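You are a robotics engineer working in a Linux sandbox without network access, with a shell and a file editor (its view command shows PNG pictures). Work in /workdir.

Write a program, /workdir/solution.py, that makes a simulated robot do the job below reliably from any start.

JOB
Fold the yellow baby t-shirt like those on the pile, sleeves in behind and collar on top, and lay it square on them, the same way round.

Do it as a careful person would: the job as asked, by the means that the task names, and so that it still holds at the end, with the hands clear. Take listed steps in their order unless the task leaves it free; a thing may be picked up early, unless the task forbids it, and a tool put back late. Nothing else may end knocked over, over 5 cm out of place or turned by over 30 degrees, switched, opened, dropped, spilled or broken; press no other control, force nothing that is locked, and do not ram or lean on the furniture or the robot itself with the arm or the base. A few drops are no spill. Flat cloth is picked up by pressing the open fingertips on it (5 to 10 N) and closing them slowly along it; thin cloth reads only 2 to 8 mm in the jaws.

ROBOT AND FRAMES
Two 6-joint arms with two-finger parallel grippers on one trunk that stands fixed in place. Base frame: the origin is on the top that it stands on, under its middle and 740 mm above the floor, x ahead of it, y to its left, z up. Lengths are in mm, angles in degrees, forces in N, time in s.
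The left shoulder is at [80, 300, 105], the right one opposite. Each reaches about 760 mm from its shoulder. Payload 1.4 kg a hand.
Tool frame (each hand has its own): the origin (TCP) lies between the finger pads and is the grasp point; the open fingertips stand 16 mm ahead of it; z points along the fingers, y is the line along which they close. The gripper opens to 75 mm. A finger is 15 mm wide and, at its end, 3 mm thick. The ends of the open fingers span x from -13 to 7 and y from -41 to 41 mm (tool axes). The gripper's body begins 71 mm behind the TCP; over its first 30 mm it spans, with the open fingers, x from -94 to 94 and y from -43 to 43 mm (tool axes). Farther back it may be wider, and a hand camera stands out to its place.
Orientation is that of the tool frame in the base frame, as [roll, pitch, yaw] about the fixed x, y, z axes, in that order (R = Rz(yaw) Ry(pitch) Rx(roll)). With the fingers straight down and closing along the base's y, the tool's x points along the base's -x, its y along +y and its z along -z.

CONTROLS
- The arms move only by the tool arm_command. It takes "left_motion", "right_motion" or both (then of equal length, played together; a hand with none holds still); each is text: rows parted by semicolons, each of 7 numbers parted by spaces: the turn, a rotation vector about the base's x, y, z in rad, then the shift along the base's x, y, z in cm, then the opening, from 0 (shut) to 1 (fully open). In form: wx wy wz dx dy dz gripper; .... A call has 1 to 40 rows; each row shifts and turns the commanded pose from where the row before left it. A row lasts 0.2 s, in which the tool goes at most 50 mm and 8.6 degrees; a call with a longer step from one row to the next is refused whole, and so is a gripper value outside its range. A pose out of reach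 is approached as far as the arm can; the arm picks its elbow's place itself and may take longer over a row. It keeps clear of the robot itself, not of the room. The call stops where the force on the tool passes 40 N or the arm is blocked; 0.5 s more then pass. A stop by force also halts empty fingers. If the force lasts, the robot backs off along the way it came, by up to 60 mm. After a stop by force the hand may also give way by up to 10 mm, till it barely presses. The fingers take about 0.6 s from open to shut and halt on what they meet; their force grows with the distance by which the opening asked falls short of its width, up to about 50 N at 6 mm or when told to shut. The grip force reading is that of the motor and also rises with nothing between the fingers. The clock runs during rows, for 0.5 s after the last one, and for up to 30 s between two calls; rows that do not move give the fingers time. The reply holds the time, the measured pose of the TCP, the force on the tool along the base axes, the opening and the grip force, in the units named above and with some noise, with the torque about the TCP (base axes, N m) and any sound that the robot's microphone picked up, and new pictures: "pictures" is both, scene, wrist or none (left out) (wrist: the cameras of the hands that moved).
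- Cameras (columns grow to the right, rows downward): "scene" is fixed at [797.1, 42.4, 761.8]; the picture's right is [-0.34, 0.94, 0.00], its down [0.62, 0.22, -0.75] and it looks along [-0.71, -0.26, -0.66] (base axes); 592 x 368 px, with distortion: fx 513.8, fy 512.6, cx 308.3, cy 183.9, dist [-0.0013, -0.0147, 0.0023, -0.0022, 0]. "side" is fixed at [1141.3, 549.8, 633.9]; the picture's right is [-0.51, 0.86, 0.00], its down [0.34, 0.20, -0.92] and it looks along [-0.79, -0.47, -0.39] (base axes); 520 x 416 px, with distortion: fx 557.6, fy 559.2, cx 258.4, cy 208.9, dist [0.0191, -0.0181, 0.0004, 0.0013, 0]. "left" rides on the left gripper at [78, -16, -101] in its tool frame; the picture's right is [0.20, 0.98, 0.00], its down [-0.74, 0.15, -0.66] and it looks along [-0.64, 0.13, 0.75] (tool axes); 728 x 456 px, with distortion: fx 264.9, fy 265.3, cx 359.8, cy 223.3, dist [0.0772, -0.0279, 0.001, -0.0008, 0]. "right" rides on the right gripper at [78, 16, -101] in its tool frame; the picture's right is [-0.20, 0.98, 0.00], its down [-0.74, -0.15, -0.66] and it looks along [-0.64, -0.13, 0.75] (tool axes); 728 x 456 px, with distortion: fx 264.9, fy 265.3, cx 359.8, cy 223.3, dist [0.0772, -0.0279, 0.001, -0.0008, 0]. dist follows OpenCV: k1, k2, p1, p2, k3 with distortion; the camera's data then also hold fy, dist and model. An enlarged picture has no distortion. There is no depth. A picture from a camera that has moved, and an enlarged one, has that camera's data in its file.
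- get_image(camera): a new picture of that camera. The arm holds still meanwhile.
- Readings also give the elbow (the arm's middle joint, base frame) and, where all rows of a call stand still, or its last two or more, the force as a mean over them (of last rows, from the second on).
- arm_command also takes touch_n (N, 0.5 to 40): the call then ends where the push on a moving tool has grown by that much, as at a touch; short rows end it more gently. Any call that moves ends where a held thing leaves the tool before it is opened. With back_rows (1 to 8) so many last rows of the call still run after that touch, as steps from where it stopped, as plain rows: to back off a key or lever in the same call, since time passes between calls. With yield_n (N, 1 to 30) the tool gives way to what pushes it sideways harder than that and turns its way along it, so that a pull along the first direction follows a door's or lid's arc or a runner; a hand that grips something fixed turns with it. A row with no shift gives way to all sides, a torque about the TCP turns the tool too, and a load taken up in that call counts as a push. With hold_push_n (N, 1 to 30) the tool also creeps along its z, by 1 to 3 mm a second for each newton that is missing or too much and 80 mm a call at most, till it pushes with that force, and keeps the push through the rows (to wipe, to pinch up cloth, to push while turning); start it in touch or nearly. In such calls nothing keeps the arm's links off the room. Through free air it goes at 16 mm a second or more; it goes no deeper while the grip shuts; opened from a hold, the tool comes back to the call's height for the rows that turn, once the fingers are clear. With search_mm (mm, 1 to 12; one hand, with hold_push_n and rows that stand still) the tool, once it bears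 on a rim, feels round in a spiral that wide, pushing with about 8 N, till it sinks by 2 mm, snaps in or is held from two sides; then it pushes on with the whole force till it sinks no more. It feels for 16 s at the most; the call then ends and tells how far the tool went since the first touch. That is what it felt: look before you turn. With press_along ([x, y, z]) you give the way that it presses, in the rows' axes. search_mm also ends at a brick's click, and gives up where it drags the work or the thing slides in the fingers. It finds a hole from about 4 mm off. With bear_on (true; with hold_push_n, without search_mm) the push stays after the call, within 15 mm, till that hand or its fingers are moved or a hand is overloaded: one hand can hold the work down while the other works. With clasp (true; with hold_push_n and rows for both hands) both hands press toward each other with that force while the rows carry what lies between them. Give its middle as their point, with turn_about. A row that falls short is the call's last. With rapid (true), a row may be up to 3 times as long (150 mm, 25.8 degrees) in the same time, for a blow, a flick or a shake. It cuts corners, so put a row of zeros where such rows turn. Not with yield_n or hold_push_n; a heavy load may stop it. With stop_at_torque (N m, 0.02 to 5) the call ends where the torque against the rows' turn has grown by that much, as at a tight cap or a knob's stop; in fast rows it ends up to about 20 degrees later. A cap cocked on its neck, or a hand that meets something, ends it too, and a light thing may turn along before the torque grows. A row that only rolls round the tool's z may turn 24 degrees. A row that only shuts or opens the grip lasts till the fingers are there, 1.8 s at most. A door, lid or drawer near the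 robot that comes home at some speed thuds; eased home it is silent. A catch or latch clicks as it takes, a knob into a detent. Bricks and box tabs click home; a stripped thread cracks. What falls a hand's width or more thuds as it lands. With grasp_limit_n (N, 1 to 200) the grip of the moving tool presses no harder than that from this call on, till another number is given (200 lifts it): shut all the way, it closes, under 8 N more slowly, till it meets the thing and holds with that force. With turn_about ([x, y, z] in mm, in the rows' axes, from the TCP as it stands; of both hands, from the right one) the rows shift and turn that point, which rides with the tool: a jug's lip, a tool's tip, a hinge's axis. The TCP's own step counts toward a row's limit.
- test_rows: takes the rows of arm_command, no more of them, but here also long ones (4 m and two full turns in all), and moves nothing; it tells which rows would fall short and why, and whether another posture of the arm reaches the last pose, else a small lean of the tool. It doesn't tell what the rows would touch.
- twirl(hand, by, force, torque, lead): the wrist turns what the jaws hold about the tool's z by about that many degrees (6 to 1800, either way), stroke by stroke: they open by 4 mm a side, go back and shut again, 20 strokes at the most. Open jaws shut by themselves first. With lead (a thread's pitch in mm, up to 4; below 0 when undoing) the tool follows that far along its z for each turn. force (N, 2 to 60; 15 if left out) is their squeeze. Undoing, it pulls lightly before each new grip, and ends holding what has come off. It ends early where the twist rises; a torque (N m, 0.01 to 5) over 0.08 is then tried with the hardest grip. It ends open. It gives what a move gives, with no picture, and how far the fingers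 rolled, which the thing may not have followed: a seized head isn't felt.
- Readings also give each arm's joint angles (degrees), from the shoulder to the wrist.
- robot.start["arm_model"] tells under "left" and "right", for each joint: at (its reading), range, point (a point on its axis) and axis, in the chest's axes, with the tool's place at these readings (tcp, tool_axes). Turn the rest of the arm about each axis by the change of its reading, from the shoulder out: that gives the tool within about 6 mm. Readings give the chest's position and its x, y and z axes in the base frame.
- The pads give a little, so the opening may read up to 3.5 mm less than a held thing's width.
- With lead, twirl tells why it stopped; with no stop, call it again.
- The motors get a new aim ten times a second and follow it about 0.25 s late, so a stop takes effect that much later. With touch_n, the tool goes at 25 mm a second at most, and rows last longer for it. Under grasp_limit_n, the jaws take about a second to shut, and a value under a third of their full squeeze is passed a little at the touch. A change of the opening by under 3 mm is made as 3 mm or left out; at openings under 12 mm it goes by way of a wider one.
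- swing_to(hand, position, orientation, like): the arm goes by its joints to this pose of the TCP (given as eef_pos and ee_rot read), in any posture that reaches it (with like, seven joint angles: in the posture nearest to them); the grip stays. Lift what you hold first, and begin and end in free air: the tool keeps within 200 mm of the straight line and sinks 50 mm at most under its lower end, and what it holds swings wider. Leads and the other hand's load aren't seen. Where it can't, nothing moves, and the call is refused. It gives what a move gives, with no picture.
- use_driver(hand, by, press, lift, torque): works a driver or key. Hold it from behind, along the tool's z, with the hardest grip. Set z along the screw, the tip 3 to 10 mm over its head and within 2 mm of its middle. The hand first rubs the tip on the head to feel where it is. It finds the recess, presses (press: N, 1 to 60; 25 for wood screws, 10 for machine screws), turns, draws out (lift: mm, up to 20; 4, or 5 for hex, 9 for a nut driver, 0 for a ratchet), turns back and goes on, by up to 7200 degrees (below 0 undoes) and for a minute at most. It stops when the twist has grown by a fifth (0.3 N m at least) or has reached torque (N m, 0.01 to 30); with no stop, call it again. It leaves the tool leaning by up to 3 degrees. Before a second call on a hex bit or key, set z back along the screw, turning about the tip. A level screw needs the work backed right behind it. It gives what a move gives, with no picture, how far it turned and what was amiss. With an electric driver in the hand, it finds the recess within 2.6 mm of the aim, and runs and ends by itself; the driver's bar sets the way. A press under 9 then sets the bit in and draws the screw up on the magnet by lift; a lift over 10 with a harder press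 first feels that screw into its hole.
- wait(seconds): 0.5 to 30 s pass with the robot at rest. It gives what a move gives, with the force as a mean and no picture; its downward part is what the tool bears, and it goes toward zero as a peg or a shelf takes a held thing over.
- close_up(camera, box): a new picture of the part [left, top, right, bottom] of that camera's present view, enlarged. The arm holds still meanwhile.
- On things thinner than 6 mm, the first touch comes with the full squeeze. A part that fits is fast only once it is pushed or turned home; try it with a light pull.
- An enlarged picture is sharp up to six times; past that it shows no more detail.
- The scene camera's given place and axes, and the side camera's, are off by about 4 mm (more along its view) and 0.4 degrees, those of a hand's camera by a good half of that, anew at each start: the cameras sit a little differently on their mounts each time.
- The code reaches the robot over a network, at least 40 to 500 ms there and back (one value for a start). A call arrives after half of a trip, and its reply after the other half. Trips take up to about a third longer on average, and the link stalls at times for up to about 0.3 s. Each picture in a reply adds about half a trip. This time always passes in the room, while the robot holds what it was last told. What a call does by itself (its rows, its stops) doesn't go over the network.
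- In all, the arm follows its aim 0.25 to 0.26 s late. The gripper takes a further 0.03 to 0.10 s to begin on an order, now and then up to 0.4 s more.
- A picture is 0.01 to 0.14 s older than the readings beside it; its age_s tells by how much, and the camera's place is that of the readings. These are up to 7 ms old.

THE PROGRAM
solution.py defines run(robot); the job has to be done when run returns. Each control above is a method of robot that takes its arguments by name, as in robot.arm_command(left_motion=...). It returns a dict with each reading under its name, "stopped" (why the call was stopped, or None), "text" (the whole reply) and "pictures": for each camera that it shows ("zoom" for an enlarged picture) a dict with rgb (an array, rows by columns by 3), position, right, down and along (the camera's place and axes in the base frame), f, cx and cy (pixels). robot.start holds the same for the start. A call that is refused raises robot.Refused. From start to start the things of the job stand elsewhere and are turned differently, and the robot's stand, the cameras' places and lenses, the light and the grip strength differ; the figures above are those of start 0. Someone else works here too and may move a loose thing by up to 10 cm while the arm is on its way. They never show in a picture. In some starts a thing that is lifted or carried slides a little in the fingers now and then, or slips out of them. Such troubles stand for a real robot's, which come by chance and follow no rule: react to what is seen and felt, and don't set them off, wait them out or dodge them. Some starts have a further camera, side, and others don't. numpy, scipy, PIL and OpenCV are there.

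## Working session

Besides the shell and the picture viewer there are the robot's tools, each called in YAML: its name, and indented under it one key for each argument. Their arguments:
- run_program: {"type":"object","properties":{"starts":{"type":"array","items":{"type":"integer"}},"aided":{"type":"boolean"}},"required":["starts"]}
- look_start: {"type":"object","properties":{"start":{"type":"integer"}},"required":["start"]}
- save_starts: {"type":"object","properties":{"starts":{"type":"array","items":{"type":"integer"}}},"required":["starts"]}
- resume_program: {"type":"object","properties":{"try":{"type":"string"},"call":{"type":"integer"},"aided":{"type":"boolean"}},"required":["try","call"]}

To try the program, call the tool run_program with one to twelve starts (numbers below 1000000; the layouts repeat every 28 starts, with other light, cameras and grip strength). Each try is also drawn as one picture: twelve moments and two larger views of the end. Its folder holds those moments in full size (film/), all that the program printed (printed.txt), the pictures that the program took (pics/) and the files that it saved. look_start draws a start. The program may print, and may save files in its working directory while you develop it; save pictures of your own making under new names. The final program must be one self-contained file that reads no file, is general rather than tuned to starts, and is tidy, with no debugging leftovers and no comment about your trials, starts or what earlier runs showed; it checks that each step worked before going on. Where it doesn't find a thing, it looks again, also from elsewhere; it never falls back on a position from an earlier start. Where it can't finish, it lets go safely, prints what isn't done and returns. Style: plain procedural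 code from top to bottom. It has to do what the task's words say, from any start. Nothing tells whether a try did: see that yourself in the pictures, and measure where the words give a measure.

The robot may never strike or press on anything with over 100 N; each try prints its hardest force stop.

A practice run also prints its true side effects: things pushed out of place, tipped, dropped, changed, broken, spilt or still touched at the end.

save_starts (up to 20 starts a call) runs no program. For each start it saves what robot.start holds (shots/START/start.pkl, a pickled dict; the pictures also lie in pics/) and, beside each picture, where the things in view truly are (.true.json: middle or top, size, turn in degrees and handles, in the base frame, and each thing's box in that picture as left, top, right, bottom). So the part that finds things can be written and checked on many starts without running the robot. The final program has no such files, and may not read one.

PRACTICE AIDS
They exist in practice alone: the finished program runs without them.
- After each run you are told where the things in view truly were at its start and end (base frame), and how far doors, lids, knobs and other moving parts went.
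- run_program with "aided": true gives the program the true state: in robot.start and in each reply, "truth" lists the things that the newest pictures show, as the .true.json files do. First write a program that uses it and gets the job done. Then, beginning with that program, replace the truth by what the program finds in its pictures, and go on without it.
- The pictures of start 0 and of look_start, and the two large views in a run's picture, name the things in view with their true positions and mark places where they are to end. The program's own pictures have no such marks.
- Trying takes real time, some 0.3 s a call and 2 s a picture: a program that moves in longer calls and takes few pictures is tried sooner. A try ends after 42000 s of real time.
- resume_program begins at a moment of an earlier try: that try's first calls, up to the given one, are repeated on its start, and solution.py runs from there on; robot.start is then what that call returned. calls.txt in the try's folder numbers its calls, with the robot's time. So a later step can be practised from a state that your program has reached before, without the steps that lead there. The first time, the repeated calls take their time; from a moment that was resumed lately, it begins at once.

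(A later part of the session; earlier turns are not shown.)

View /workdir/view/a.png

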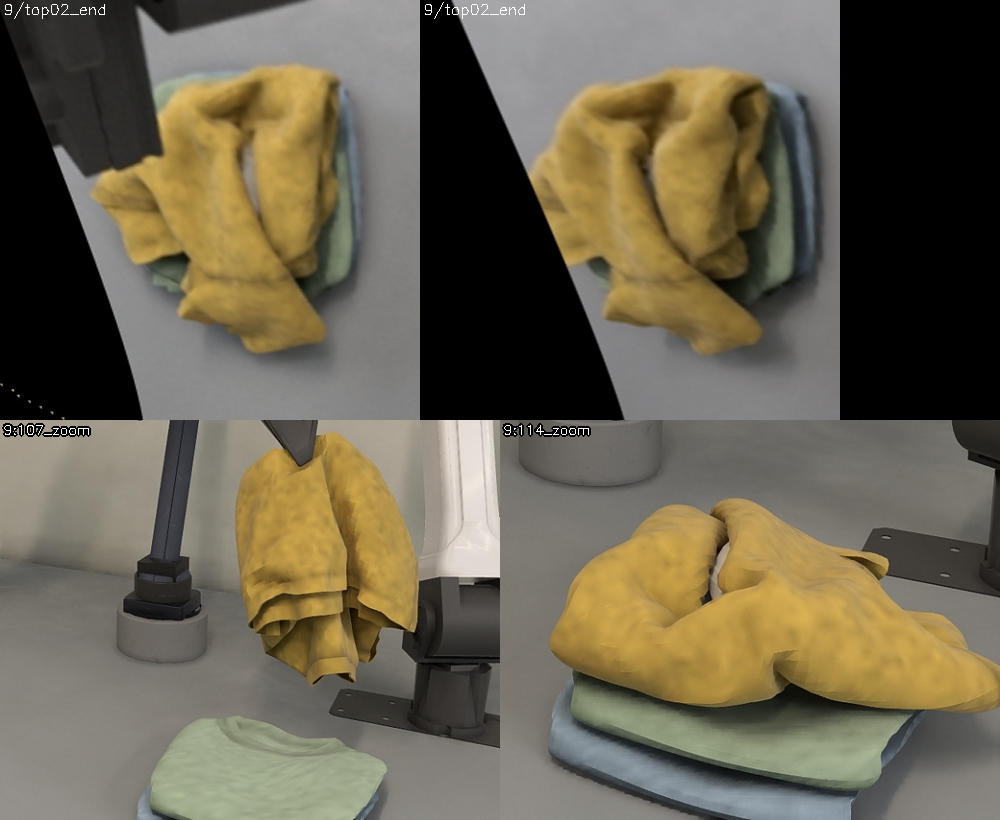

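```bash
cd /workdir; ls; cat build.sh; wc -l src/*.py
```

```text
__pycache__
build.sh
old
pics
runs
shots
solution.py
src
start0
tools
view
#!/bin/bash
# build.sh part... : solution.py = library + parts
cd /workdir; (cd src; cat kin.py mot.py vis.py top.py fit.py act.py fold.py dbg.py "$@") > solution.py
  208 src/act.py
   47 src/dbg.py
    8 src/e23.py
    9 src/e24.py
  141 src/fit.py
  320 src/fold.py
  181 src/kin.py
   12 src/main0.py
  136 src/mot.py
    1 src/off6.py
    6 src/res.py
   95 src/top.py
  129 src/vis.py
 1293 total
```

```bash
cd /workdir; cat src/kin.py src/mot.py
```

```text
"""Folds the yellow baby t-shirt and lays it on the pile."""
import itertools

import cv2
import numpy as np
from scipy import ndimage
from scipy.linalg import block_diag
from scipy.optimize import least_squares, minimize
from scipy.spatial.transform import Rotation

HANDS = ("left", "right")
SIDE = {"left": 1.0, "right": -1.0}
OTHER = {"left": "right", "right": "left"}
UP = np.array([0.0, 0.0, 1.0])
CORNER = np.array([-60.0, -740.0])  # cell (0, 0) of the table's map; a cell is 1 mm, rows run along x
CELLS = (700, 1200)
state = {}


class Failed(Exception):
    """The job cannot be finished."""


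# ---------------------------------------------------------------- geometry

def rot(axis, degrees):
    angle = np.radians(degrees)
    i = "xyz".index(axis)
    j, k = (i + 1) % 3, (i + 2) % 3
    matrix = np.zeros(np.shape(angle) + (3, 3))
    matrix[..., i, i] = 1.0
    matrix[..., j, j] = matrix[..., k, k] = np.cos(angle)
    matrix[..., k, j], matrix[..., j, k] = np.sin(angle), -np.sin(angle)
    return matrix


def length(v):
    return np.linalg.norm(v, axis=-1)


def unit(v):
    return np.asarray(v, float) / np.maximum(length(v), 1e-9)[..., None]


def heading(v):
    return np.degrees(np.arctan2(np.asarray(v)[..., 1], np.asarray(v)[..., 0]))


def toward(degrees):
    return np.stack([np.cos(np.radians(degrees)), np.sin(np.radians(degrees))], -1)


def wrap(degrees):
    return (degrees + 180.0) % 360.0 - 180.0


def at(xy, z):
    return np.array([xy[0], xy[1], z], float)


def turn_between(a, b):
    return Rotation.from_matrix(b @ a.T).as_rotvec()


def frame_at(origin, degrees):
    """A level frame: its origin, and its two axes as rows."""
    return np.asarray(origin, float), toward(np.array([degrees, degrees + 90.0]))


def out_of(frame, points):
    return frame[0] + np.asarray(points, float) @ frame[1]


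def into(frame, points):
    return (np.asarray(points, float) - frame[0]) @ frame[1].T


# ---------------------------------------------------------------- the arms

UPPER_ARM, FOREARM, WRIST, HAND = 264.0, 252.2, 73.3, np.array([42.5, 0.0, 167.2])
JOINT_LOW = np.array([-145.0, -85.0, 8.0, -72.0, -85.0, -115.0])
JOINT_HIGH = np.array([145.0, 115.0, 158.0, 99.5, 85.0, 115.0])
FINGERTIPS = np.array([-3.0, 0.0, 16.0])  # the middle between them, in the tool's frame
HAND_BALLS = np.array([(-14, 0, -11, 14), (-52, 38, -70, 12), (-52, -38, -70, 12), (-88, 42, -100, 14), (-90, -36, -78, 14),
                       (-80, 0, -88, 18), (-4, 34, -62, 12), (-4, -34, -62, 12), (88, -20, -112, 19), (35, -12, -112, 12),
                       (-45, 0, -95, 40), (-45, 0, -150, 37), (-47, 0, -195, 37)], float)
MAST = np.linspace([0.0, 0.0, 20.0], [0.0, 0.0, 740.0], 19), np.r_[68.0, 52.0, np.full(17, 27.0)]
THINGS_HEIGHT = 40.0
FARTHEST = 575.0  # unless the table is seen to end, a wall may stand beyond this
# How an arm and its camera differ from what the readings tell, and the usual sizes of these errors.
JOINT_OFFSETS, FOOT_SHIFT, CAMERA_TURN, CAMERA_SHIFT = slice(0, 6), slice(6, 9), slice(9, 12), slice(12, 15)
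USUAL_ERRORS = np.array([0.5, 1.0, 1.0, 4.0, 2.0, 4.0, 15.0, 5.0, 5.0, 0.3, 0.3, 0.3, 3.0, 3.0, 3.0])


def arm_base(hand):
    return np.array([60.0, 300.0 * SIDE[hand], 105.0]) + state["errors"][hand][FOOT_SHIFT]


def bearing(hand, point):
    return heading(np.asarray(point)[..., :2] - arm_base(hand)[:2])


def tool_axes(yaw, tilt=(0.0, 0.0)):
    """Fingers down and turned by yaw, then tilted toward the level vector tilt by its length in degrees."""
    way = heading(tilt)
    return rot("z", way) @ rot("y", -length(tilt)) @ rot("z", yaw - way) @ np.diag([-1.0, 1.0, -1.0])


def joints_for(hand, p, axes):
    """Joint angles (between the links) of poses, and their margins to the limits in degrees."""
    c = p - axes @ HAND - arm_base(hand)
    azimuth = heading(c)
    local = rot("z", -azimuth) @ axes
    sideways = np.degrees(np.arcsin(np.clip(local[..., 1, 2], -1, 1)))
    pitch = np.degrees(np.arctan2(local[..., 0, 2], local[..., 2, 2])) % 360.0
    roll = heading((rot("x", sideways) @ rot("y", -pitch) @ local)[..., 0])
    r = length(c[..., :2]) - 20.0 - WRIST * np.sin(np.radians(pitch))
    z = c[..., 2] - WRIST * np.cos(np.radians(pitch))
    span = np.hypot(r, z)
    bend = np.arccos(np.clip((span ** 2 - UPPER_ARM ** 2 - FOREARM ** 2) / (2 * UPPER_ARM * FOREARM), -1, 1))
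    shoulder = np.degrees(np.arctan2(r, z) - np.arctan2(FOREARM * np.sin(bend), UPPER_ARM + FOREARM * np.cos(bend)))
    bend = np.degrees(bend)
    q = np.stack([azimuth, shoulder, bend, pitch - shoulder - bend, sideways, roll], -1)
    read = q - state["errors"][hand][JOINT_OFFSETS]
    spare = (UPPER_ARM + FOREARM - span[..., None]) / 2.0 - 4.0
    return q, np.concatenate([np.minimum(read - JOINT_LOW, JOINT_HIGH - read), spare], -1)


def arm_points(hand, q):
    """Shoulder, elbow, wrist, hand's root and TCP, and the tool's axes, at these joint angles."""
    plane, pitches = rot("z", q[..., 0]), np.cumsum(q[..., 1:4], -1)
    points = [arm_base(hand) + plane[..., 0] * 20.0]
    for i, link in enumerate((UPPER_ARM, FOREARM, WRIST)):
        points.append(points[-1] + link * (plane @ rot("y", pitches[..., i]))[..., 2])
    axes = plane @ rot("y", pitches[..., 2]) @ rot("x", -q[..., 4]) @ rot("z", q[..., 5])
    return np.stack(points + [points[-1] + axes @ HAND], -2), axes


def arm_balls(hand, q):
    """Centres and radii of balls that cover an arm: 9 up to the elbow, 8 from there to the wrist, then the hand's."""
    points, axes = arm_points(hand, q)
    shoulder, elbow, wrist, root, tcp = np.moveaxis(points, -2, 0)
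    plane = rot("z", q[..., 0])
    foot = np.broadcast_to(arm_base(hand) - 90.0 * UP, shoulder.shape)
    bracket = wrist - 240.0 * (plane @ rot("y", q[..., 1:3].sum(-1) + 13.0))[..., 2]
    motor = root - 72.0 * (plane @ rot("y", q[..., 1:4].sum(-1)))[..., 0]
    links = [np.linspace(a, b, count, axis=-2) for a, b, count in (
        (foot, (foot + shoulder) / 2, 2), (shoulder, elbow, 7), (bracket, wrist, 7), (motor, motor, 1))]
    own = tcp[..., None, :] + (HAND_BALLS[:, :3] * [1.0, SIDE[hand], 1.0]) @ np.swapaxes(axes, -1, -2)
    radii = np.r_[45.0, 48.0, 60.0, np.full(5, 44.0), 58.0, 56.0, np.full(5, 42.0), 52.0, 46.0, HAND_BALLS[:, 3]]
    return np.concatenate(links + [own], -2), radii


def gaps(a, b):
    """How far each ball of a is from the nearest one of b."""
    squares = (a[0] ** 2).sum(-1)[..., None] + (b[0] ** 2).sum(-1)[..., None, :] - 2.0 * a[0] @ np.swapaxes(b[0], -1, -2)
    return (np.sqrt(np.abs(squares)) - b[1]).min(-1) - a[1]


def clear_of_things(points):
    """How far these points are from the pile and the basket."""
    level = ndimage.map_coordinates(state["clear"], np.moveaxis(points[..., :2] - CORNER, -1, 0), order=1, mode="nearest")
    return np.hypot(level, np.maximum(points[..., 2] - THINGS_HEIGHT, 0.0))


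def room_for(hand, p, axes):
    """How freely the arm holds these poses (its joints' margins, its gaps to itself and to the room), and its balls."""
    q, margins = joints_for(hand, p, axes)
    centres, radii = arm_balls(hand, q)
    own = gaps((centres[..., 17:, :], radii[17:]), (centres[..., :7, :], radii[:7])).min(-1)
    mast = gaps((centres[..., 8:, :], radii[8:]), MAST).min(-1)
    body = centres[..., 18:, :]
    table = (np.min([body[..., 2], state["farthest"] - body[..., 0], clear_of_things(body)], 0) - radii[18:]).min(-1)
    return np.concatenate([margins, np.stack([own - 10.0, mast, table], -1) / 2.0 - 5.0], -1), (centres, radii)


def tcp_for(tips, axes, opening=0.0):
    """The TCP that puts the fingertips' middle over these points, and the lowest tip at their height."""
    p = tips - axes @ FINGERTIPS
    p[..., 2] += 10.0 * np.abs(axes[..., 2, 0]) + (opening / 2.0 + 2.0) * np.abs(axes[..., 2, 1])
    return p


# ---------------------------------------------------------------- moving

PARKED = {"left": np.array([25.0, -20.0, 75.0, 85.0, 0.0, -40.0]),
          "right": np.array([-25.0, -20.0, 75.0, 85.0, 0.0, 40.0])}
JAW = 75.0
APART = 14.0  # the least gap between the two arms


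def offset(hand, p, axes, sign):
    """The pose to which the joints' offsets (sign 1) or their reverse (sign -1) take this one."""
    q = joints_for(hand, p, axes)[0]
    points, turns = arm_points(hand, np.array([q, q + sign * state["errors"][hand][JOINT_OFFSETS]]))
    return p + points[1, -1] - points[0, -1], turns[1] @ turns[0].T @ axes


def as_read(hand, p, axes):
    p, axes = offset(hand, p, axes, -1)
    return p - state["errors"][hand][FOOT_SHIFT], axes


def reading(hand, reply=None):
    reply = reply or state["last"]
    return (np.array(reply[hand + "_eef_pos"], float),
            Rotation.from_euler("xyz", reply[hand + "_ee_rot"], degrees=True).as_matrix())


def pose(hand, reply=None):
    p, axes = reading(hand, reply)
    return offset(hand, p + state["errors"][hand][FOOT_SHIFT], axes, 1)


def lag(hand):
    """From where the hand has come to rest to where it is commanded."""
    return state["aim"][hand][0] - reading(hand)[0]


def joints(hand):
    return joints_for(hand, *pose(hand))[0]


def width(hand):
    return state["last"][hand + "_width"]


def begin(robot):
    state.clear()
    state.update(robot=robot, last=robot.start, farthest=FARTHEST, clear=np.full(CELLS, 999.0), grey={}, held=[], least=np.inf)
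    state["errors"] = {hand: 0.0 * USUAL_ERRORS for hand in HANDS}
    state["aim"] = {hand: reading(hand) for hand in HANDS}
    state["opening"] = {hand: JAW if width(hand) > 20 else 0.0 for hand in HANDS}


def send(rows, **options):
    """Plays each hand's rows of (turn, shift, opening); tells whether all of them ran."""
    text = {hand + "_motion": "; ".join(" ".join("%.4f" % v for v in [*turn, *(shift / 10.0), opening / JAW])
                                        for turn, shift, opening in steps) for hand, steps in rows.items()}
    reply = state["last"] = state["robot"].arm_command(**text, **options)
    whole = not reply["stopped"] and "out of reach" not in reply["text"]
    for hand, steps in rows.items():
        p, axes = state["aim"][hand]
        for turn, shift, opening in steps:
            p, axes = p + shift, Rotation.from_rotvec(turn).as_matrix() @ axes
        if "hold_push_n" in options:
            p = at(p, reading(hand)[0][2] - 5.0)
        state["aim"][hand] = (p, axes) if whole else reading(hand)
        state["opening"][hand] = opening if whole or width(hand) > 12.0 else 0.0
    log(rows, options, reply)
    return whole


def move(paths, speed=48.0, rest=0, pictures="none", **options):
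    """Takes each hand through its (position, axes, opening); both reach their n-th one together."""
    turn_step = 0.0029 * max(speed, 50.0)
    now = dict(state["aim"])
    rows = {hand: [] for hand in paths}
    for goals in zip(*paths.values()):
        legs = {}
        for hand, (p, axes, opening) in zip(paths, goals):
            p, axes = as_read(hand, p, axes)
            legs[hand] = turn_between(now[hand][1], axes), p - now[hand][0], opening
            now[hand] = p, axes
        count = max(max(length(turn) / turn_step, length(shift) / speed) for turn, shift, _ in legs.values())
        count = max(1, int(np.ceil(count)))
        for hand, (turn, shift, opening) in legs.items():
            rows[hand] += [(turn / count, shift / count, opening)] * count
    for steps in rows.values():
        steps += [(np.zeros(3), np.zeros(3), steps[-1][2])] * rest
    total = len(next(iter(rows.values())))
    if speed > 50.0:
        options["rapid"] = True
    return all(send({hand: steps[first:first + 40] for hand, steps in rows.items()},
                    pictures=pictures if first + 40 >= total else "none", **options) for first in range(0, total, 40))


def sweep(stations):
    """The joint angles of both arms in small steps through these stations."""
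    steps = {hand: [] for hand in HANDS}
    for start, end in zip(stations, stations[1:]):
        longest = 0.0
        for hand in HANDS:
            points, axes = arm_points(hand, np.linspace(start[hand], end[hand], 9))
            turns = Rotation.from_matrix(axes[1:] @ np.swapaxes(axes[:-1], 1, 2)).magnitude()
            longest = max(longest, 8 * length(np.diff(points[:, -1], axis=0)).max() / 85.0, 8 * turns.max() / 0.24)
        for hand in HANDS:
            steps[hand] += list(np.linspace(start[hand], end[hand], int(longest) + 2)[1:])
    return {hand: np.array(q) for hand, q in steps.items()}


def swing_path(goals):
    """A way for both arms to these joint angles (a hand with none stays) that keeps them clear of each other."""
    start = {hand: joints(hand) for hand in HANDS}
    end = {**start, **goals}
    detours = [[], *([{**start, hand: end[hand]}] for hand in HANDS), *([{**start, hand: PARKED[hand]},
               {**end, hand: PARKED[hand]}] for hand in HANDS), [PARKED]]
    found = []
    for detour in detours:
        steps = sweep([start, *detour, end])
        apart = gaps(*(arm_balls(hand, steps[hand]) for hand in HANDS)).min(-1)
        found.append((min(apart.min() - min(apart[-1], APART + 6.0), 0.0), -len(apart), steps))
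    steps = max(found, key=lambda way: way[:2])[2]
    return {hand: [(points[-1], axes) for points, axes in zip(*arm_points(hand, steps[hand]))] for hand in HANDS}


def swing(goals, opening=0.0, **options):
    """Moves the arms through free air to these joint angles, and sets the opening at the end."""
    for attempt in range(4):
        paths = {hand: [(*step, opening if i >= len(path) - 3 else state["opening"][hand]) for i, step in enumerate(path)]
                 for hand, path in swing_path(goals).items()}
        if move(paths, speed=100.0, **options):
            return
        for hand in HANDS:
            points, axes = arm_points(hand, joints(hand) + [7.0 * SIDE[hand], -1.5 * attempt, -2.0, 0.0, 0.0, 0.0])
            move({hand: [(points[-1], axes, JAW / 2)]})
    raise Failed("the arms do not get to where they are sent")
```

```bash
cd /workdir; cat src/vis.py src/top.py src/fit.py
```

```text
# ---------------------------------------------------------------- cameras

def camera_from(picture, hand=None, reply=None):
    """A picture with its camera's data; a hand's camera is put where the calibrated arm holds it."""
    left, _, right = np.linalg.svd(np.array([picture["right"], picture["down"], picture["along"]], float))
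    f = float(picture["f"])
    camera = dict(rgb=picture["rgb"], position=np.array(picture["position"], float), axes=left @ right, hand=hand,
                  lens=np.array([[f, 0, picture["cx"]], [0, picture.get("fy", f), picture["cy"]], [0, 0, 1.0]]),
                  dist=np.array(picture.get("dist", np.zeros(5)), float))
    if hand:
        p, axes = reading(hand, reply)
        true_p, true_axes = pose(hand, reply)
        errors = state["errors"][hand]
        turn = true_axes @ Rotation.from_rotvec(errors[CAMERA_TURN], degrees=True).as_matrix() @ axes.T
        camera.update(position=true_p + true_axes @ (axes.T @ (camera["position"] - p) + errors[CAMERA_SHIFT]),
                      axes=camera["axes"] @ turn.T, tool=(true_p, true_axes), opening=(reply or state["last"])[hand + "_width"])
    return camera


def look(name):
    return camera_from(state["robot"].get_image(camera=name)["pictures"][name], name if name in HANDS else None)


def project(camera, points):
    local = (np.asarray(points, float) - camera["position"]) @ camera["axes"].T
    depth = np.maximum(local[..., 2], 1e-3)
    x, y = local[..., 0] / depth, local[..., 1] / depth
    k1, k2, p1, p2 = camera["dist"][:4]
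    r2 = x * x + y * y
    scale = 1 + k1 * r2 + k2 * r2 * r2
    lens = camera["lens"]
    u = lens[0, 0] * (x * scale + 2 * p1 * x * y + p2 * (r2 + 2 * x * x)) + lens[0, 2]
    v = lens[1, 1] * (y * scale + p1 * (r2 + 2 * y * y) + 2 * p2 * x * y) + lens[1, 2]
    return np.where(((depth > 1) & (r2 < 3.0))[..., None], np.stack([u, v], -1), -1e4)


def rays(camera, pixels):
    flat = cv2.undistortPointsIter(np.asarray(pixels, float).reshape(-1, 1, 2), camera["lens"], camera["dist"],
                                   None, None, (cv2.TERM_CRITERIA_COUNT, 30, 0)).reshape(-1, 2)
    ways = np.c_[flat, np.ones(len(flat))] @ camera["axes"]
    return ways / np.linalg.norm(ways, axis=1, keepdims=True)


def own_hand_mask(camera):
    """The pixels in which a hand's camera sees its own gripper."""
    mask = np.zeros(camera["rgb"].shape[:2], np.uint8)
    if camera["hand"]:
        p, axes = camera["tool"]
        half = camera["opening"] / 2.0
        parts = [[(x, y, -62.0) for x in (-90.0, 4.0) for y in (-56.0 - half / 3, 56.0 + half / 3)]
                 + [(x, y, -90.0) for x in (-20.0, 2.0) for y in (-50.0, 50.0)]]
        for side in (-1.0, 1.0):
            parts.append([(x, side * (half + y), z) for x, y, z in
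                          ((9, -1, 18), (9, 4, 18), (-14, -1, 18), (-14, 4, 18), (10, -1, -55), (10, 32, -55),
                           (-60, -1, -70), (-60, 32, -70), (10, 9, -8))])
        for part in parts:
            pixels = project(camera, p + np.array(part) @ axes.T)
            cv2.fillConvexPoly(mask, cv2.convexHull(pixels[pixels[:, 0] > -5e3].astype(np.int32)), 1)
    return mask > 0


def cameras_in(reply):
    return [camera_from(picture, name if name in HANDS else None, reply) for name, picture in reply["pictures"].items()]


def views_from(goals, opening=0.0):
    """The hands' pictures at these joint angles. At rest in free air the readings also refine the commanded poses."""
    swing(goals, opening, rest=2, pictures="wrist")
    for hand, (p, axes) in state["aim"].items():
        state["aim"][hand] = p - lag(hand) / 2, Rotation.from_rotvec(turn_between(axes, reading(hand)[1]) / 2).as_matrix() @ axes
    return cameras_in(state["last"])


def disc(radius):
    return cv2.getStructuringElement(cv2.MORPH_ELLIPSE, (2 * radius + 1, 2 * radius + 1))


# ---------------------------------------------------------------- calibration on the holes in the arms' base plates

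HOLES = np.array([[(60.0 + x, middle + y, 2.0) for x in (-20, 20) for y in (-20, 20)] for middle in (-370, -230, 230, 370)])
PLATE_VIEWS = np.array([(20, -14, 105, 84, -31, -63), (10, 13, 78, 91, -41, -76), (11, -20, 115, 83, 34, 73),
                        (-35, 2, 96, 87, -40, 19), (-41, -9, 89, 81, -4, 25), (-60, -30, 102, 61, -23, 35),
                        (-69, -33, 117, 44, 4, 43), (-55, -12, 108, 84, 38, 75), (-70, -24, 97, 90, 2, 95),
                        (-65, -19, 39, 92, 7, 65)], float)


def holes_in(camera, square):
    """The pixels of a square of four bright holes, or None."""
    corner = square.mean(0) - [85.0, 85.0, 0.0]
    pixels = project(camera, corner + np.stack(np.indices((171, 171, 1)), -1)[:, :, 0]).astype(np.float32)
    light = np.log(camera["rgb"].mean(2, dtype=np.float32) + 5.0)
    light = cv2.GaussianBlur(cv2.remap(light, pixels, None, cv2.INTER_LINEAR, borderValue=9.0), (0, 0), 1.2)
    contrast = light - cv2.dilate(light, disc(7) - np.pad(disc(6), 1))
    dots = []
    for i, j in np.argwhere(((contrast > 0.06) & (light == cv2.dilate(light, disc(4))))[4:-4, 4:-4]):
        dot = np.maximum(light[i:i + 9, j:j + 9] - (light - 0.6 * contrast)[i + 4, j + 4], 0.0)
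        dots.append(corner + at(np.add(ndimage.center_of_mass(dot), (i, j)), 0.0))
    dots = np.array(dots)
    for dot in dots:
        found = dots[length((square - square[0] + dot)[:, None] - dots).argmin(1)]
        if length(found - found.mean(0) - square + square.mean(0)).max() < 5.0:
            return project(camera, found)
    return None


def calibrate():
    """Finds each arm's errors; tells whether they explain the pictures."""
    replies = []
    for q in PLATE_VIEWS:
        views_from({hand: q * [SIDE[hand], 1, 1, 1, SIDE[hand], SIDE[hand]] for hand in HANDS})
        replies.append(state["last"])

    def misses(shares, hand, seen):
        state["errors"][hand] = shares * USUAL_ERRORS
        return np.concatenate([(project(camera_from(reply["pictures"][hand], hand, reply), square) - pixels).ravel() / 0.7
                               for reply, square, pixels in seen] + [shares])

    good = True
    for hand in HANDS:
        for tolerance in (4.0, 1.5):
            seen = [(reply, square, holes_in(camera_from(reply["pictures"][hand], hand, reply), square))
                    for reply in replies for square in HOLES]
            seen = [sight for sight in seen if sight[2] is not None]
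            fit = least_squares(misses, state["errors"][hand] / USUAL_ERRORS, args=(hand, seen), loss="soft_l1", f_scale=tolerance)
            left = misses(fit.x, hand, seen)
        say("calibrated", hand, len(seen), np.median(np.abs(left)), np.abs(left).max(), state["errors"][hand].round(2).tolist())
        good &= len(seen) >= 4 and np.median(np.abs(left)) < 1.5
    return good

# ---------------------------------------------------------------- the table seen from above

def cell(xy):
    return tuple(np.clip(np.round(np.asarray(xy)[..., :2] - CORNER).astype(int), 0, np.array(CELLS) - 1).T)


def points_of(mask):
    return np.argwhere(mask) + CORNER


def grown(mask, radius):
    change = cv2.dilate if radius > 0 else cv2.erode
    return change(mask.astype(np.uint8), disc(abs(radius))) > 0


def distance_to(mask):
    return cv2.distanceTransform((~mask).astype(np.uint8), cv2.DIST_L2, 5).clip(0.0, 999.0).astype(float)


def largest(mask):
    labels, count = ndimage.label(mask)
    return labels == 1 + np.argmax(np.bincount(labels.ravel())[1:]) if count else mask


def robot_mask(camera):
    """The pixels in which the arms or the mast may hide the table."""
    mask = own_hand_mask(camera).astype(np.uint8)
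    groups = [(np.linspace([0, 0, 20], [0, 0, 800], 40), np.r_[48, 45, 42, 35, np.full(36, 26.0)])]
    for hand in HANDS:
        centres, radii = arm_balls(hand, joints(hand))
        count = 15 if hand == camera["hand"] else None
        groups.append((centres[:count], np.clip(radii[:count], 26.0, 44.0)))
    around = np.array([toward(a) for a in range(0, 360, 30)])
    for centres, radii in groups:
        for centre, radius in zip(centres, radii):
            way = unit(centre - camera["position"])
            across = unit(np.cross(way, [0.3, 0.5, 0.8]))
            rim = project(camera, centre + radius * around @ np.array([across, np.cross(way, across)]))
            if (rim[:, 0] > -5e3).all():
                cv2.fillConvexPoly(mask, rim.astype(np.int32), 1)
    return mask > 0


def top_view(camera, height=6.0):
    """The picture drawn onto a level plane, its colours as multiples of the table's grey, and what is seen of it."""
    if "hidden" not in camera:
        camera["hidden"] = robot_mask(camera)
    grid = np.stack([*np.meshgrid(CORNER[0] + np.arange(0, CELLS[0], 4) + 1.5, CORNER[1] + np.arange(0, CELLS[1], 4) + 1.5,
                                  indexing="ij"), np.full((CELLS[0] // 4, CELLS[1] // 4), height)], -1)
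    pixels = cv2.resize(project(camera, grid).astype(np.float32), CELLS[::-1])
    rgb = cv2.remap(camera["rgb"], pixels, None, cv2.INTER_LINEAR).astype(np.float32) + 1.0
    clear = np.pad(~camera["hidden"][3:-3, 3:-3], 3).astype(np.uint8)
    seen = cv2.remap(clear, pixels, None, cv2.INTER_NEAREST) > 0
    if "grey" not in camera:
        (x0, y0), (x1, y1) = cell([100, -600]), cell([400, 350])
        sample = rgb[x0:x1:4, y0:y1:4][seen[x0:x1:4, y0:y1:4]]
        known = state["grey"].get(camera["hand"], np.full(3, 128.0))
        warmth = np.log(sample[:, 1] / sample[:, 2] * known[2] / known[1])
        if camera["hand"] not in state["grey"] and len(sample):
            warmth -= np.percentile(warmth, 15)
        table = sample[np.abs(warmth) < 0.07]
        camera["grey"] = np.median(table, axis=0) if len(table) > 500 else known
    return rgb / camera["grey"], seen


def is_yellow(rgb):
    return (rgb[..., 1] > 1.52 * rgb[..., 2]) & (rgb[..., 0] > 1.05 * rgb[..., 1]) & (rgb[..., 0] > 0.12)


def cloth_in(camera, height):
    """The shirt's cells in a camera's top view, with its print, and the cells that the camera sees."""
    rgb, seen = top_view(camera, height)
    yellow = is_yellow(rgb) & seen
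    between = distance_to(distance_to(yellow) > 30.0) > 30.0
    return ndimage.binary_fill_holes(grown(grown(yellow | (between & (rgb[..., 0] > 1.3)), 3), -3)) & seen, seen


def has_moved(mask, cameras, height):
    """Whether the cameras see the shirt clearly beside the place that mask gives."""
    views = [cloth_in(camera, height) for camera in cameras]
    votes = sum(2.0 * cloth - seen for cloth, seen in views)[::3, ::3].astype(np.float32)
    misfit = votes.clip(0.0).sum() - cv2.matchTemplate(np.pad(votes, 40), mask[::3, ::3].astype(np.float32), cv2.TM_CCORR)
    say("  gone", 3 * (np.array(np.unravel_index(misfit.argmin(), misfit.shape)) - 40), int(misfit.min()), int(misfit[39:42, 39:42].min()))
    return misfit.min() < 0.6 * misfit[39:42, 39:42].min() - 60.0


def shirt_mask(cameras, height=8.0):
    """Where the shirt is in all cameras that see the place; the first two give its outline."""
    some, every = np.zeros(CELLS, bool), np.ones(CELLS, bool)
    for i, camera in enumerate(cameras):
        cloth, seen = cloth_in(camera, height)
        some |= cloth
        every &= (cloth if i < 2 else grown(cloth, 4)) | ~seen
    return largest(grown(grown(some & every, -2), 2))


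# ---------------------------------------------------------------- shapes

# The flat t-shirt as (u, v): u runs from the hem to the collar, v from the middle to the side.
SHIRT_LENGTH, HALF_WIDTH = 325.0, 122.0
SIDES = (1.0, -1.0)
PILE_HEIGHT = 40.0


def box(frame, u, v):
    """The cells between these limits of a frame's two coordinates."""
    corners = out_of(frame, [(u[0], v[0]), (u[1], v[0]), (u[1], v[1]), (u[0], v[1])]) - CORNER
    return cv2.fillConvexPoly(np.zeros(CELLS, np.uint8), np.round(8 * corners[:, ::-1]).astype(np.int32), 1, shift=3) > 0


def extent(mask, frame, axis, place):
    """The least and the greatest coordinate of the mask along one axis of the frame, at this place on the other."""
    points = into(frame, points_of(mask))
    off = np.abs(points[:, 1 - axis] - place)
    return np.percentile(points[off < off.min() + 5.0, axis], [0.3, 99.7])


def edge_at(mask, frame, u, side):
    return (side * extent(mask, frame, 1, u)).max()


def corners_of(mask):
    """The outline's corners on the table, counter-clockwise: (point, direction into the cloth, angle)."""
    rim = max(cv2.findContours(mask.astype(np.uint8), cv2.RETR_EXTERNAL, cv2.CHAIN_APPROX_NONE)[0], key=len)
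    rim = ndimage.gaussian_filter1d(rim[:, 0, ::-1] + CORNER, 2.0, axis=0, mode="wrap")
    before, after = unit(np.roll(rim, 40, 0) - rim), unit(np.roll(rim, -40, 0) - rim)
    angles = (heading(before) - heading(after)) % 360.0
    sharpest = (angles == ndimage.minimum_filter1d(angles, 61, mode="wrap")) & (angles < 150.0)
    return [(rim[i], unit(before[i] + after[i]), angles[i]) for i in np.flatnonzero(sharpest & (rim[:, 0] < state["edge"] + 8.0))]


def hem_in(mask, held):
    """The frame in the middle of an end that is as wide, straight and square as the hem, or None.

    An end between the places where the hands have let go needs to fit less well.
    """
    found = []
    for (a, _, one), (b, _, other) in itertools.permutations(corners_of(mask), 2):
        if abs(length(a - b) / 2 - HALF_WIDTH + 8.0) < 18.0 and max(abs(one - 93.0), abs(other - 93.0)) < 35.0:
            frame = frame_at((a + b) / 2, heading(b - a) + 90.0)
            bends = [extent(mask, frame, 0, v)[0] for v in (-75.0, -25.0, 25.0, 75.0)]
            sides = [edge_at(mask, frame, u, side) - HALF_WIDTH + 4.0 for u in (35.0, 75.0) for side in SIDES]
            slope, start = np.polyfit((-75.0, -25.0, 25.0, 75.0), bends, 1)
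            known = len(held) == 2 and length(np.mean(held, 0) - frame[0]) < 50.0
            found.append((max(np.abs(bends).max(), 0.7 * np.abs(sides).max()) - 8.0 * known,
                          frame_at(out_of(frame, (start, 0.0)), heading(frame[1][0]) - np.degrees(slope))))
    misfit, frame = min(found, key=lambda hem: hem[0], default=(np.inf, None))
    return frame if misfit < 20.0 and mask.sum() > 42000 else None


def shows_print(cameras, mask):
    rgb, seen = top_view(cameras[0])
    return (grown(mask, -3) & seen & ~is_yellow(rgb) & (rgb[..., 1] > 0.9)).sum() > 900


def table_edge(camera):
    """How far ahead the table's grey top ends."""
    rgb, seen = top_view(camera, 0.0)
    (x0, y0), (_, y1) = cell([350.0, -300.0]), cell([350.0, 40.0])
    grey = np.abs(np.log(rgb[..., 0] / rgb[..., 2])) < 0.18
    bare = seen & ~is_yellow(rgb)
    other = (bare & ~grey)[x0:, y0:y1].sum(1) > (bare & grey)[x0:, y0:y1].sum(1)
    return min(350.0 + np.argmax(np.r_[other, True]), FARTHEST)


def basket_cells(camera):
    """The cells within a bright rim that stands on the table."""
    rgb, seen = top_view(camera, 48.0)
    light = np.log(cv2.GaussianBlur(rgb[..., 0], (0, 0), 2.0))
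    rim = (cv2.morphologyEx(light, cv2.MORPH_GRADIENT, disc(4)) > 0.18) & (light > 0.15)
    rim &= grown(seen, -6) & (distance_to(cloth_in(camera, 48.0)[0]) > 10.0)
    rim[cell([state["edge"] - 45.0, 0.0])[0]:] = False
    found = np.zeros(CELLS, bool)
    for outline in cv2.findContours(grown(grown(rim, 8), -8).astype(np.uint8), cv2.RETR_EXTERNAL, cv2.CHAIN_APPROX_SIMPLE)[0]:
        if cv2.contourArea(cv2.convexHull(outline)) > 6000:
            inside = cv2.fillConvexPoly(np.zeros(CELLS, np.uint8), cv2.convexHull(outline), 1) > 0
            found |= inside & (np.median(rgb[inside, 0] / rgb[inside, 1]) > 1.015)
    return found


def pile_cells(camera):
    """The cells of the pile's pale green top in a camera's view, and those in which it would show."""
    rgb, seen = top_view(camera, PILE_HEIGHT - 2.0)
    red, green, blue = np.moveaxis(cv2.GaussianBlur(rgb, (0, 0), 1.5), -1, 0)
    seen = seen & ~grown(is_yellow(rgb), 5)
    return grown(grown((green > 1.04 * red) & (green > 1.04 * blue) & (green > 0.5) & seen, -3), 3), seen


def fitted_box(found, seen, size, frame):
    """The frame near this one in which a box of that size covers the found cells best, and the share that differs."""
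    def misfit(x):
        return ((box(frame_at(x[:2], x[2]), *np.outer(size, (-0.5, 0.5))) ^ found) & seen).sum() / max(found.sum(), 1)

    start = np.r_[frame[0], heading(frame[1][0])]
    simplex = start + np.vstack([np.zeros(3), np.diag([15.0, 15.0, 5.0])])
    fit = minimize(misfit, start, method="Nelder-Mead", options=dict(initial_simplex=simplex, xatol=0.3, fatol=1e-3))
    return frame_at(fit.x[:2], fit.x[2]), fit.fun


def pile_in(camera):
    """The frame in the middle of the pile, pointing to its collar, and its length and width; None unless all of it shows."""
    found, seen = pile_cells(camera)
    found = ndimage.binary_fill_holes(largest(grown(grown(found, 6), -6)))
    if not 15000 < found.sum() < 36000 or (grown(found, 4) & ~seen).sum() > 300:
        return None
    middle, _, turn = cv2.minAreaRect(points_of(found).astype(np.float32))
    light = cv2.GaussianBlur(np.log(top_view(camera, PILE_HEIGHT - 2.0)[0].sum(2)), (0, 0), 2.0)
    grooves = np.maximum(cv2.morphologyEx(light, cv2.MORPH_BLACKHAT, disc(11)) - 0.03, 1e-6) * grown(found, -12)
    collar = heading(ndimage.center_of_mass(grooves) + CORNER - middle)
    frame = frame_at(middle, turn + 90.0 * np.round(wrap(collar - turn) / 90.0))
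    size = np.sqrt(12.0) * into(frame, points_of(found)).std(0)
    return fitted_box(found, seen, size, frame)[0], size


def arc(radius, facing, span):
    """A filter that averages over an arc about its middle."""
    kernel = np.zeros((121, 121), np.float32)
    np.add.at(kernel, tuple(np.round(60 + radius * toward(facing + np.linspace(-span, span, 200))).astype(int).T), 1 / 200)
    return kernel


def collar_in(cameras, mask, height, facings):
    """The frame in the middle of a front neckline within the mask, pointing away from the chest, and how clear it is."""
    (x0, y0), (x1, y1) = cell(points_of(mask).min(0) - 20.0), cell(points_of(mask).max(0) + 20.0)
    found = []
    for camera in cameras:
        rgb, seen = top_view(camera, height)
        light = cv2.GaussianBlur(np.log(rgb[x0:x1, y0:y1, :2].sum(2)), (0, 0), 1.0)
        lines = np.clip(cv2.morphologyEx(light, cv2.MORPH_BLACKHAT, disc(5)) / 0.12, 0.0, 1.0) * (grown(mask, -2) & seen)[x0:x1, y0:y1]
        thick = cv2.GaussianBlur(cv2.dilate(lines, disc(1)), (0, 0), 1.0)
        for facing in facings:
            seam = arc(50.5, facing + 180.0, 80.0) + 0.4 * arc(38.5, facing + 180.0, 80.0) - arc(60.0, facing + 180.0, 80.0)
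            score = cv2.filter2D(thick, -1, seam, borderType=cv2.BORDER_CONSTANT)
            found.append((frame_at(CORNER + (x0, y0) + np.unravel_index(score.argmax(), score.shape), facing), score.max()))
    return max(found, key=lambda collar: collar[1])
```

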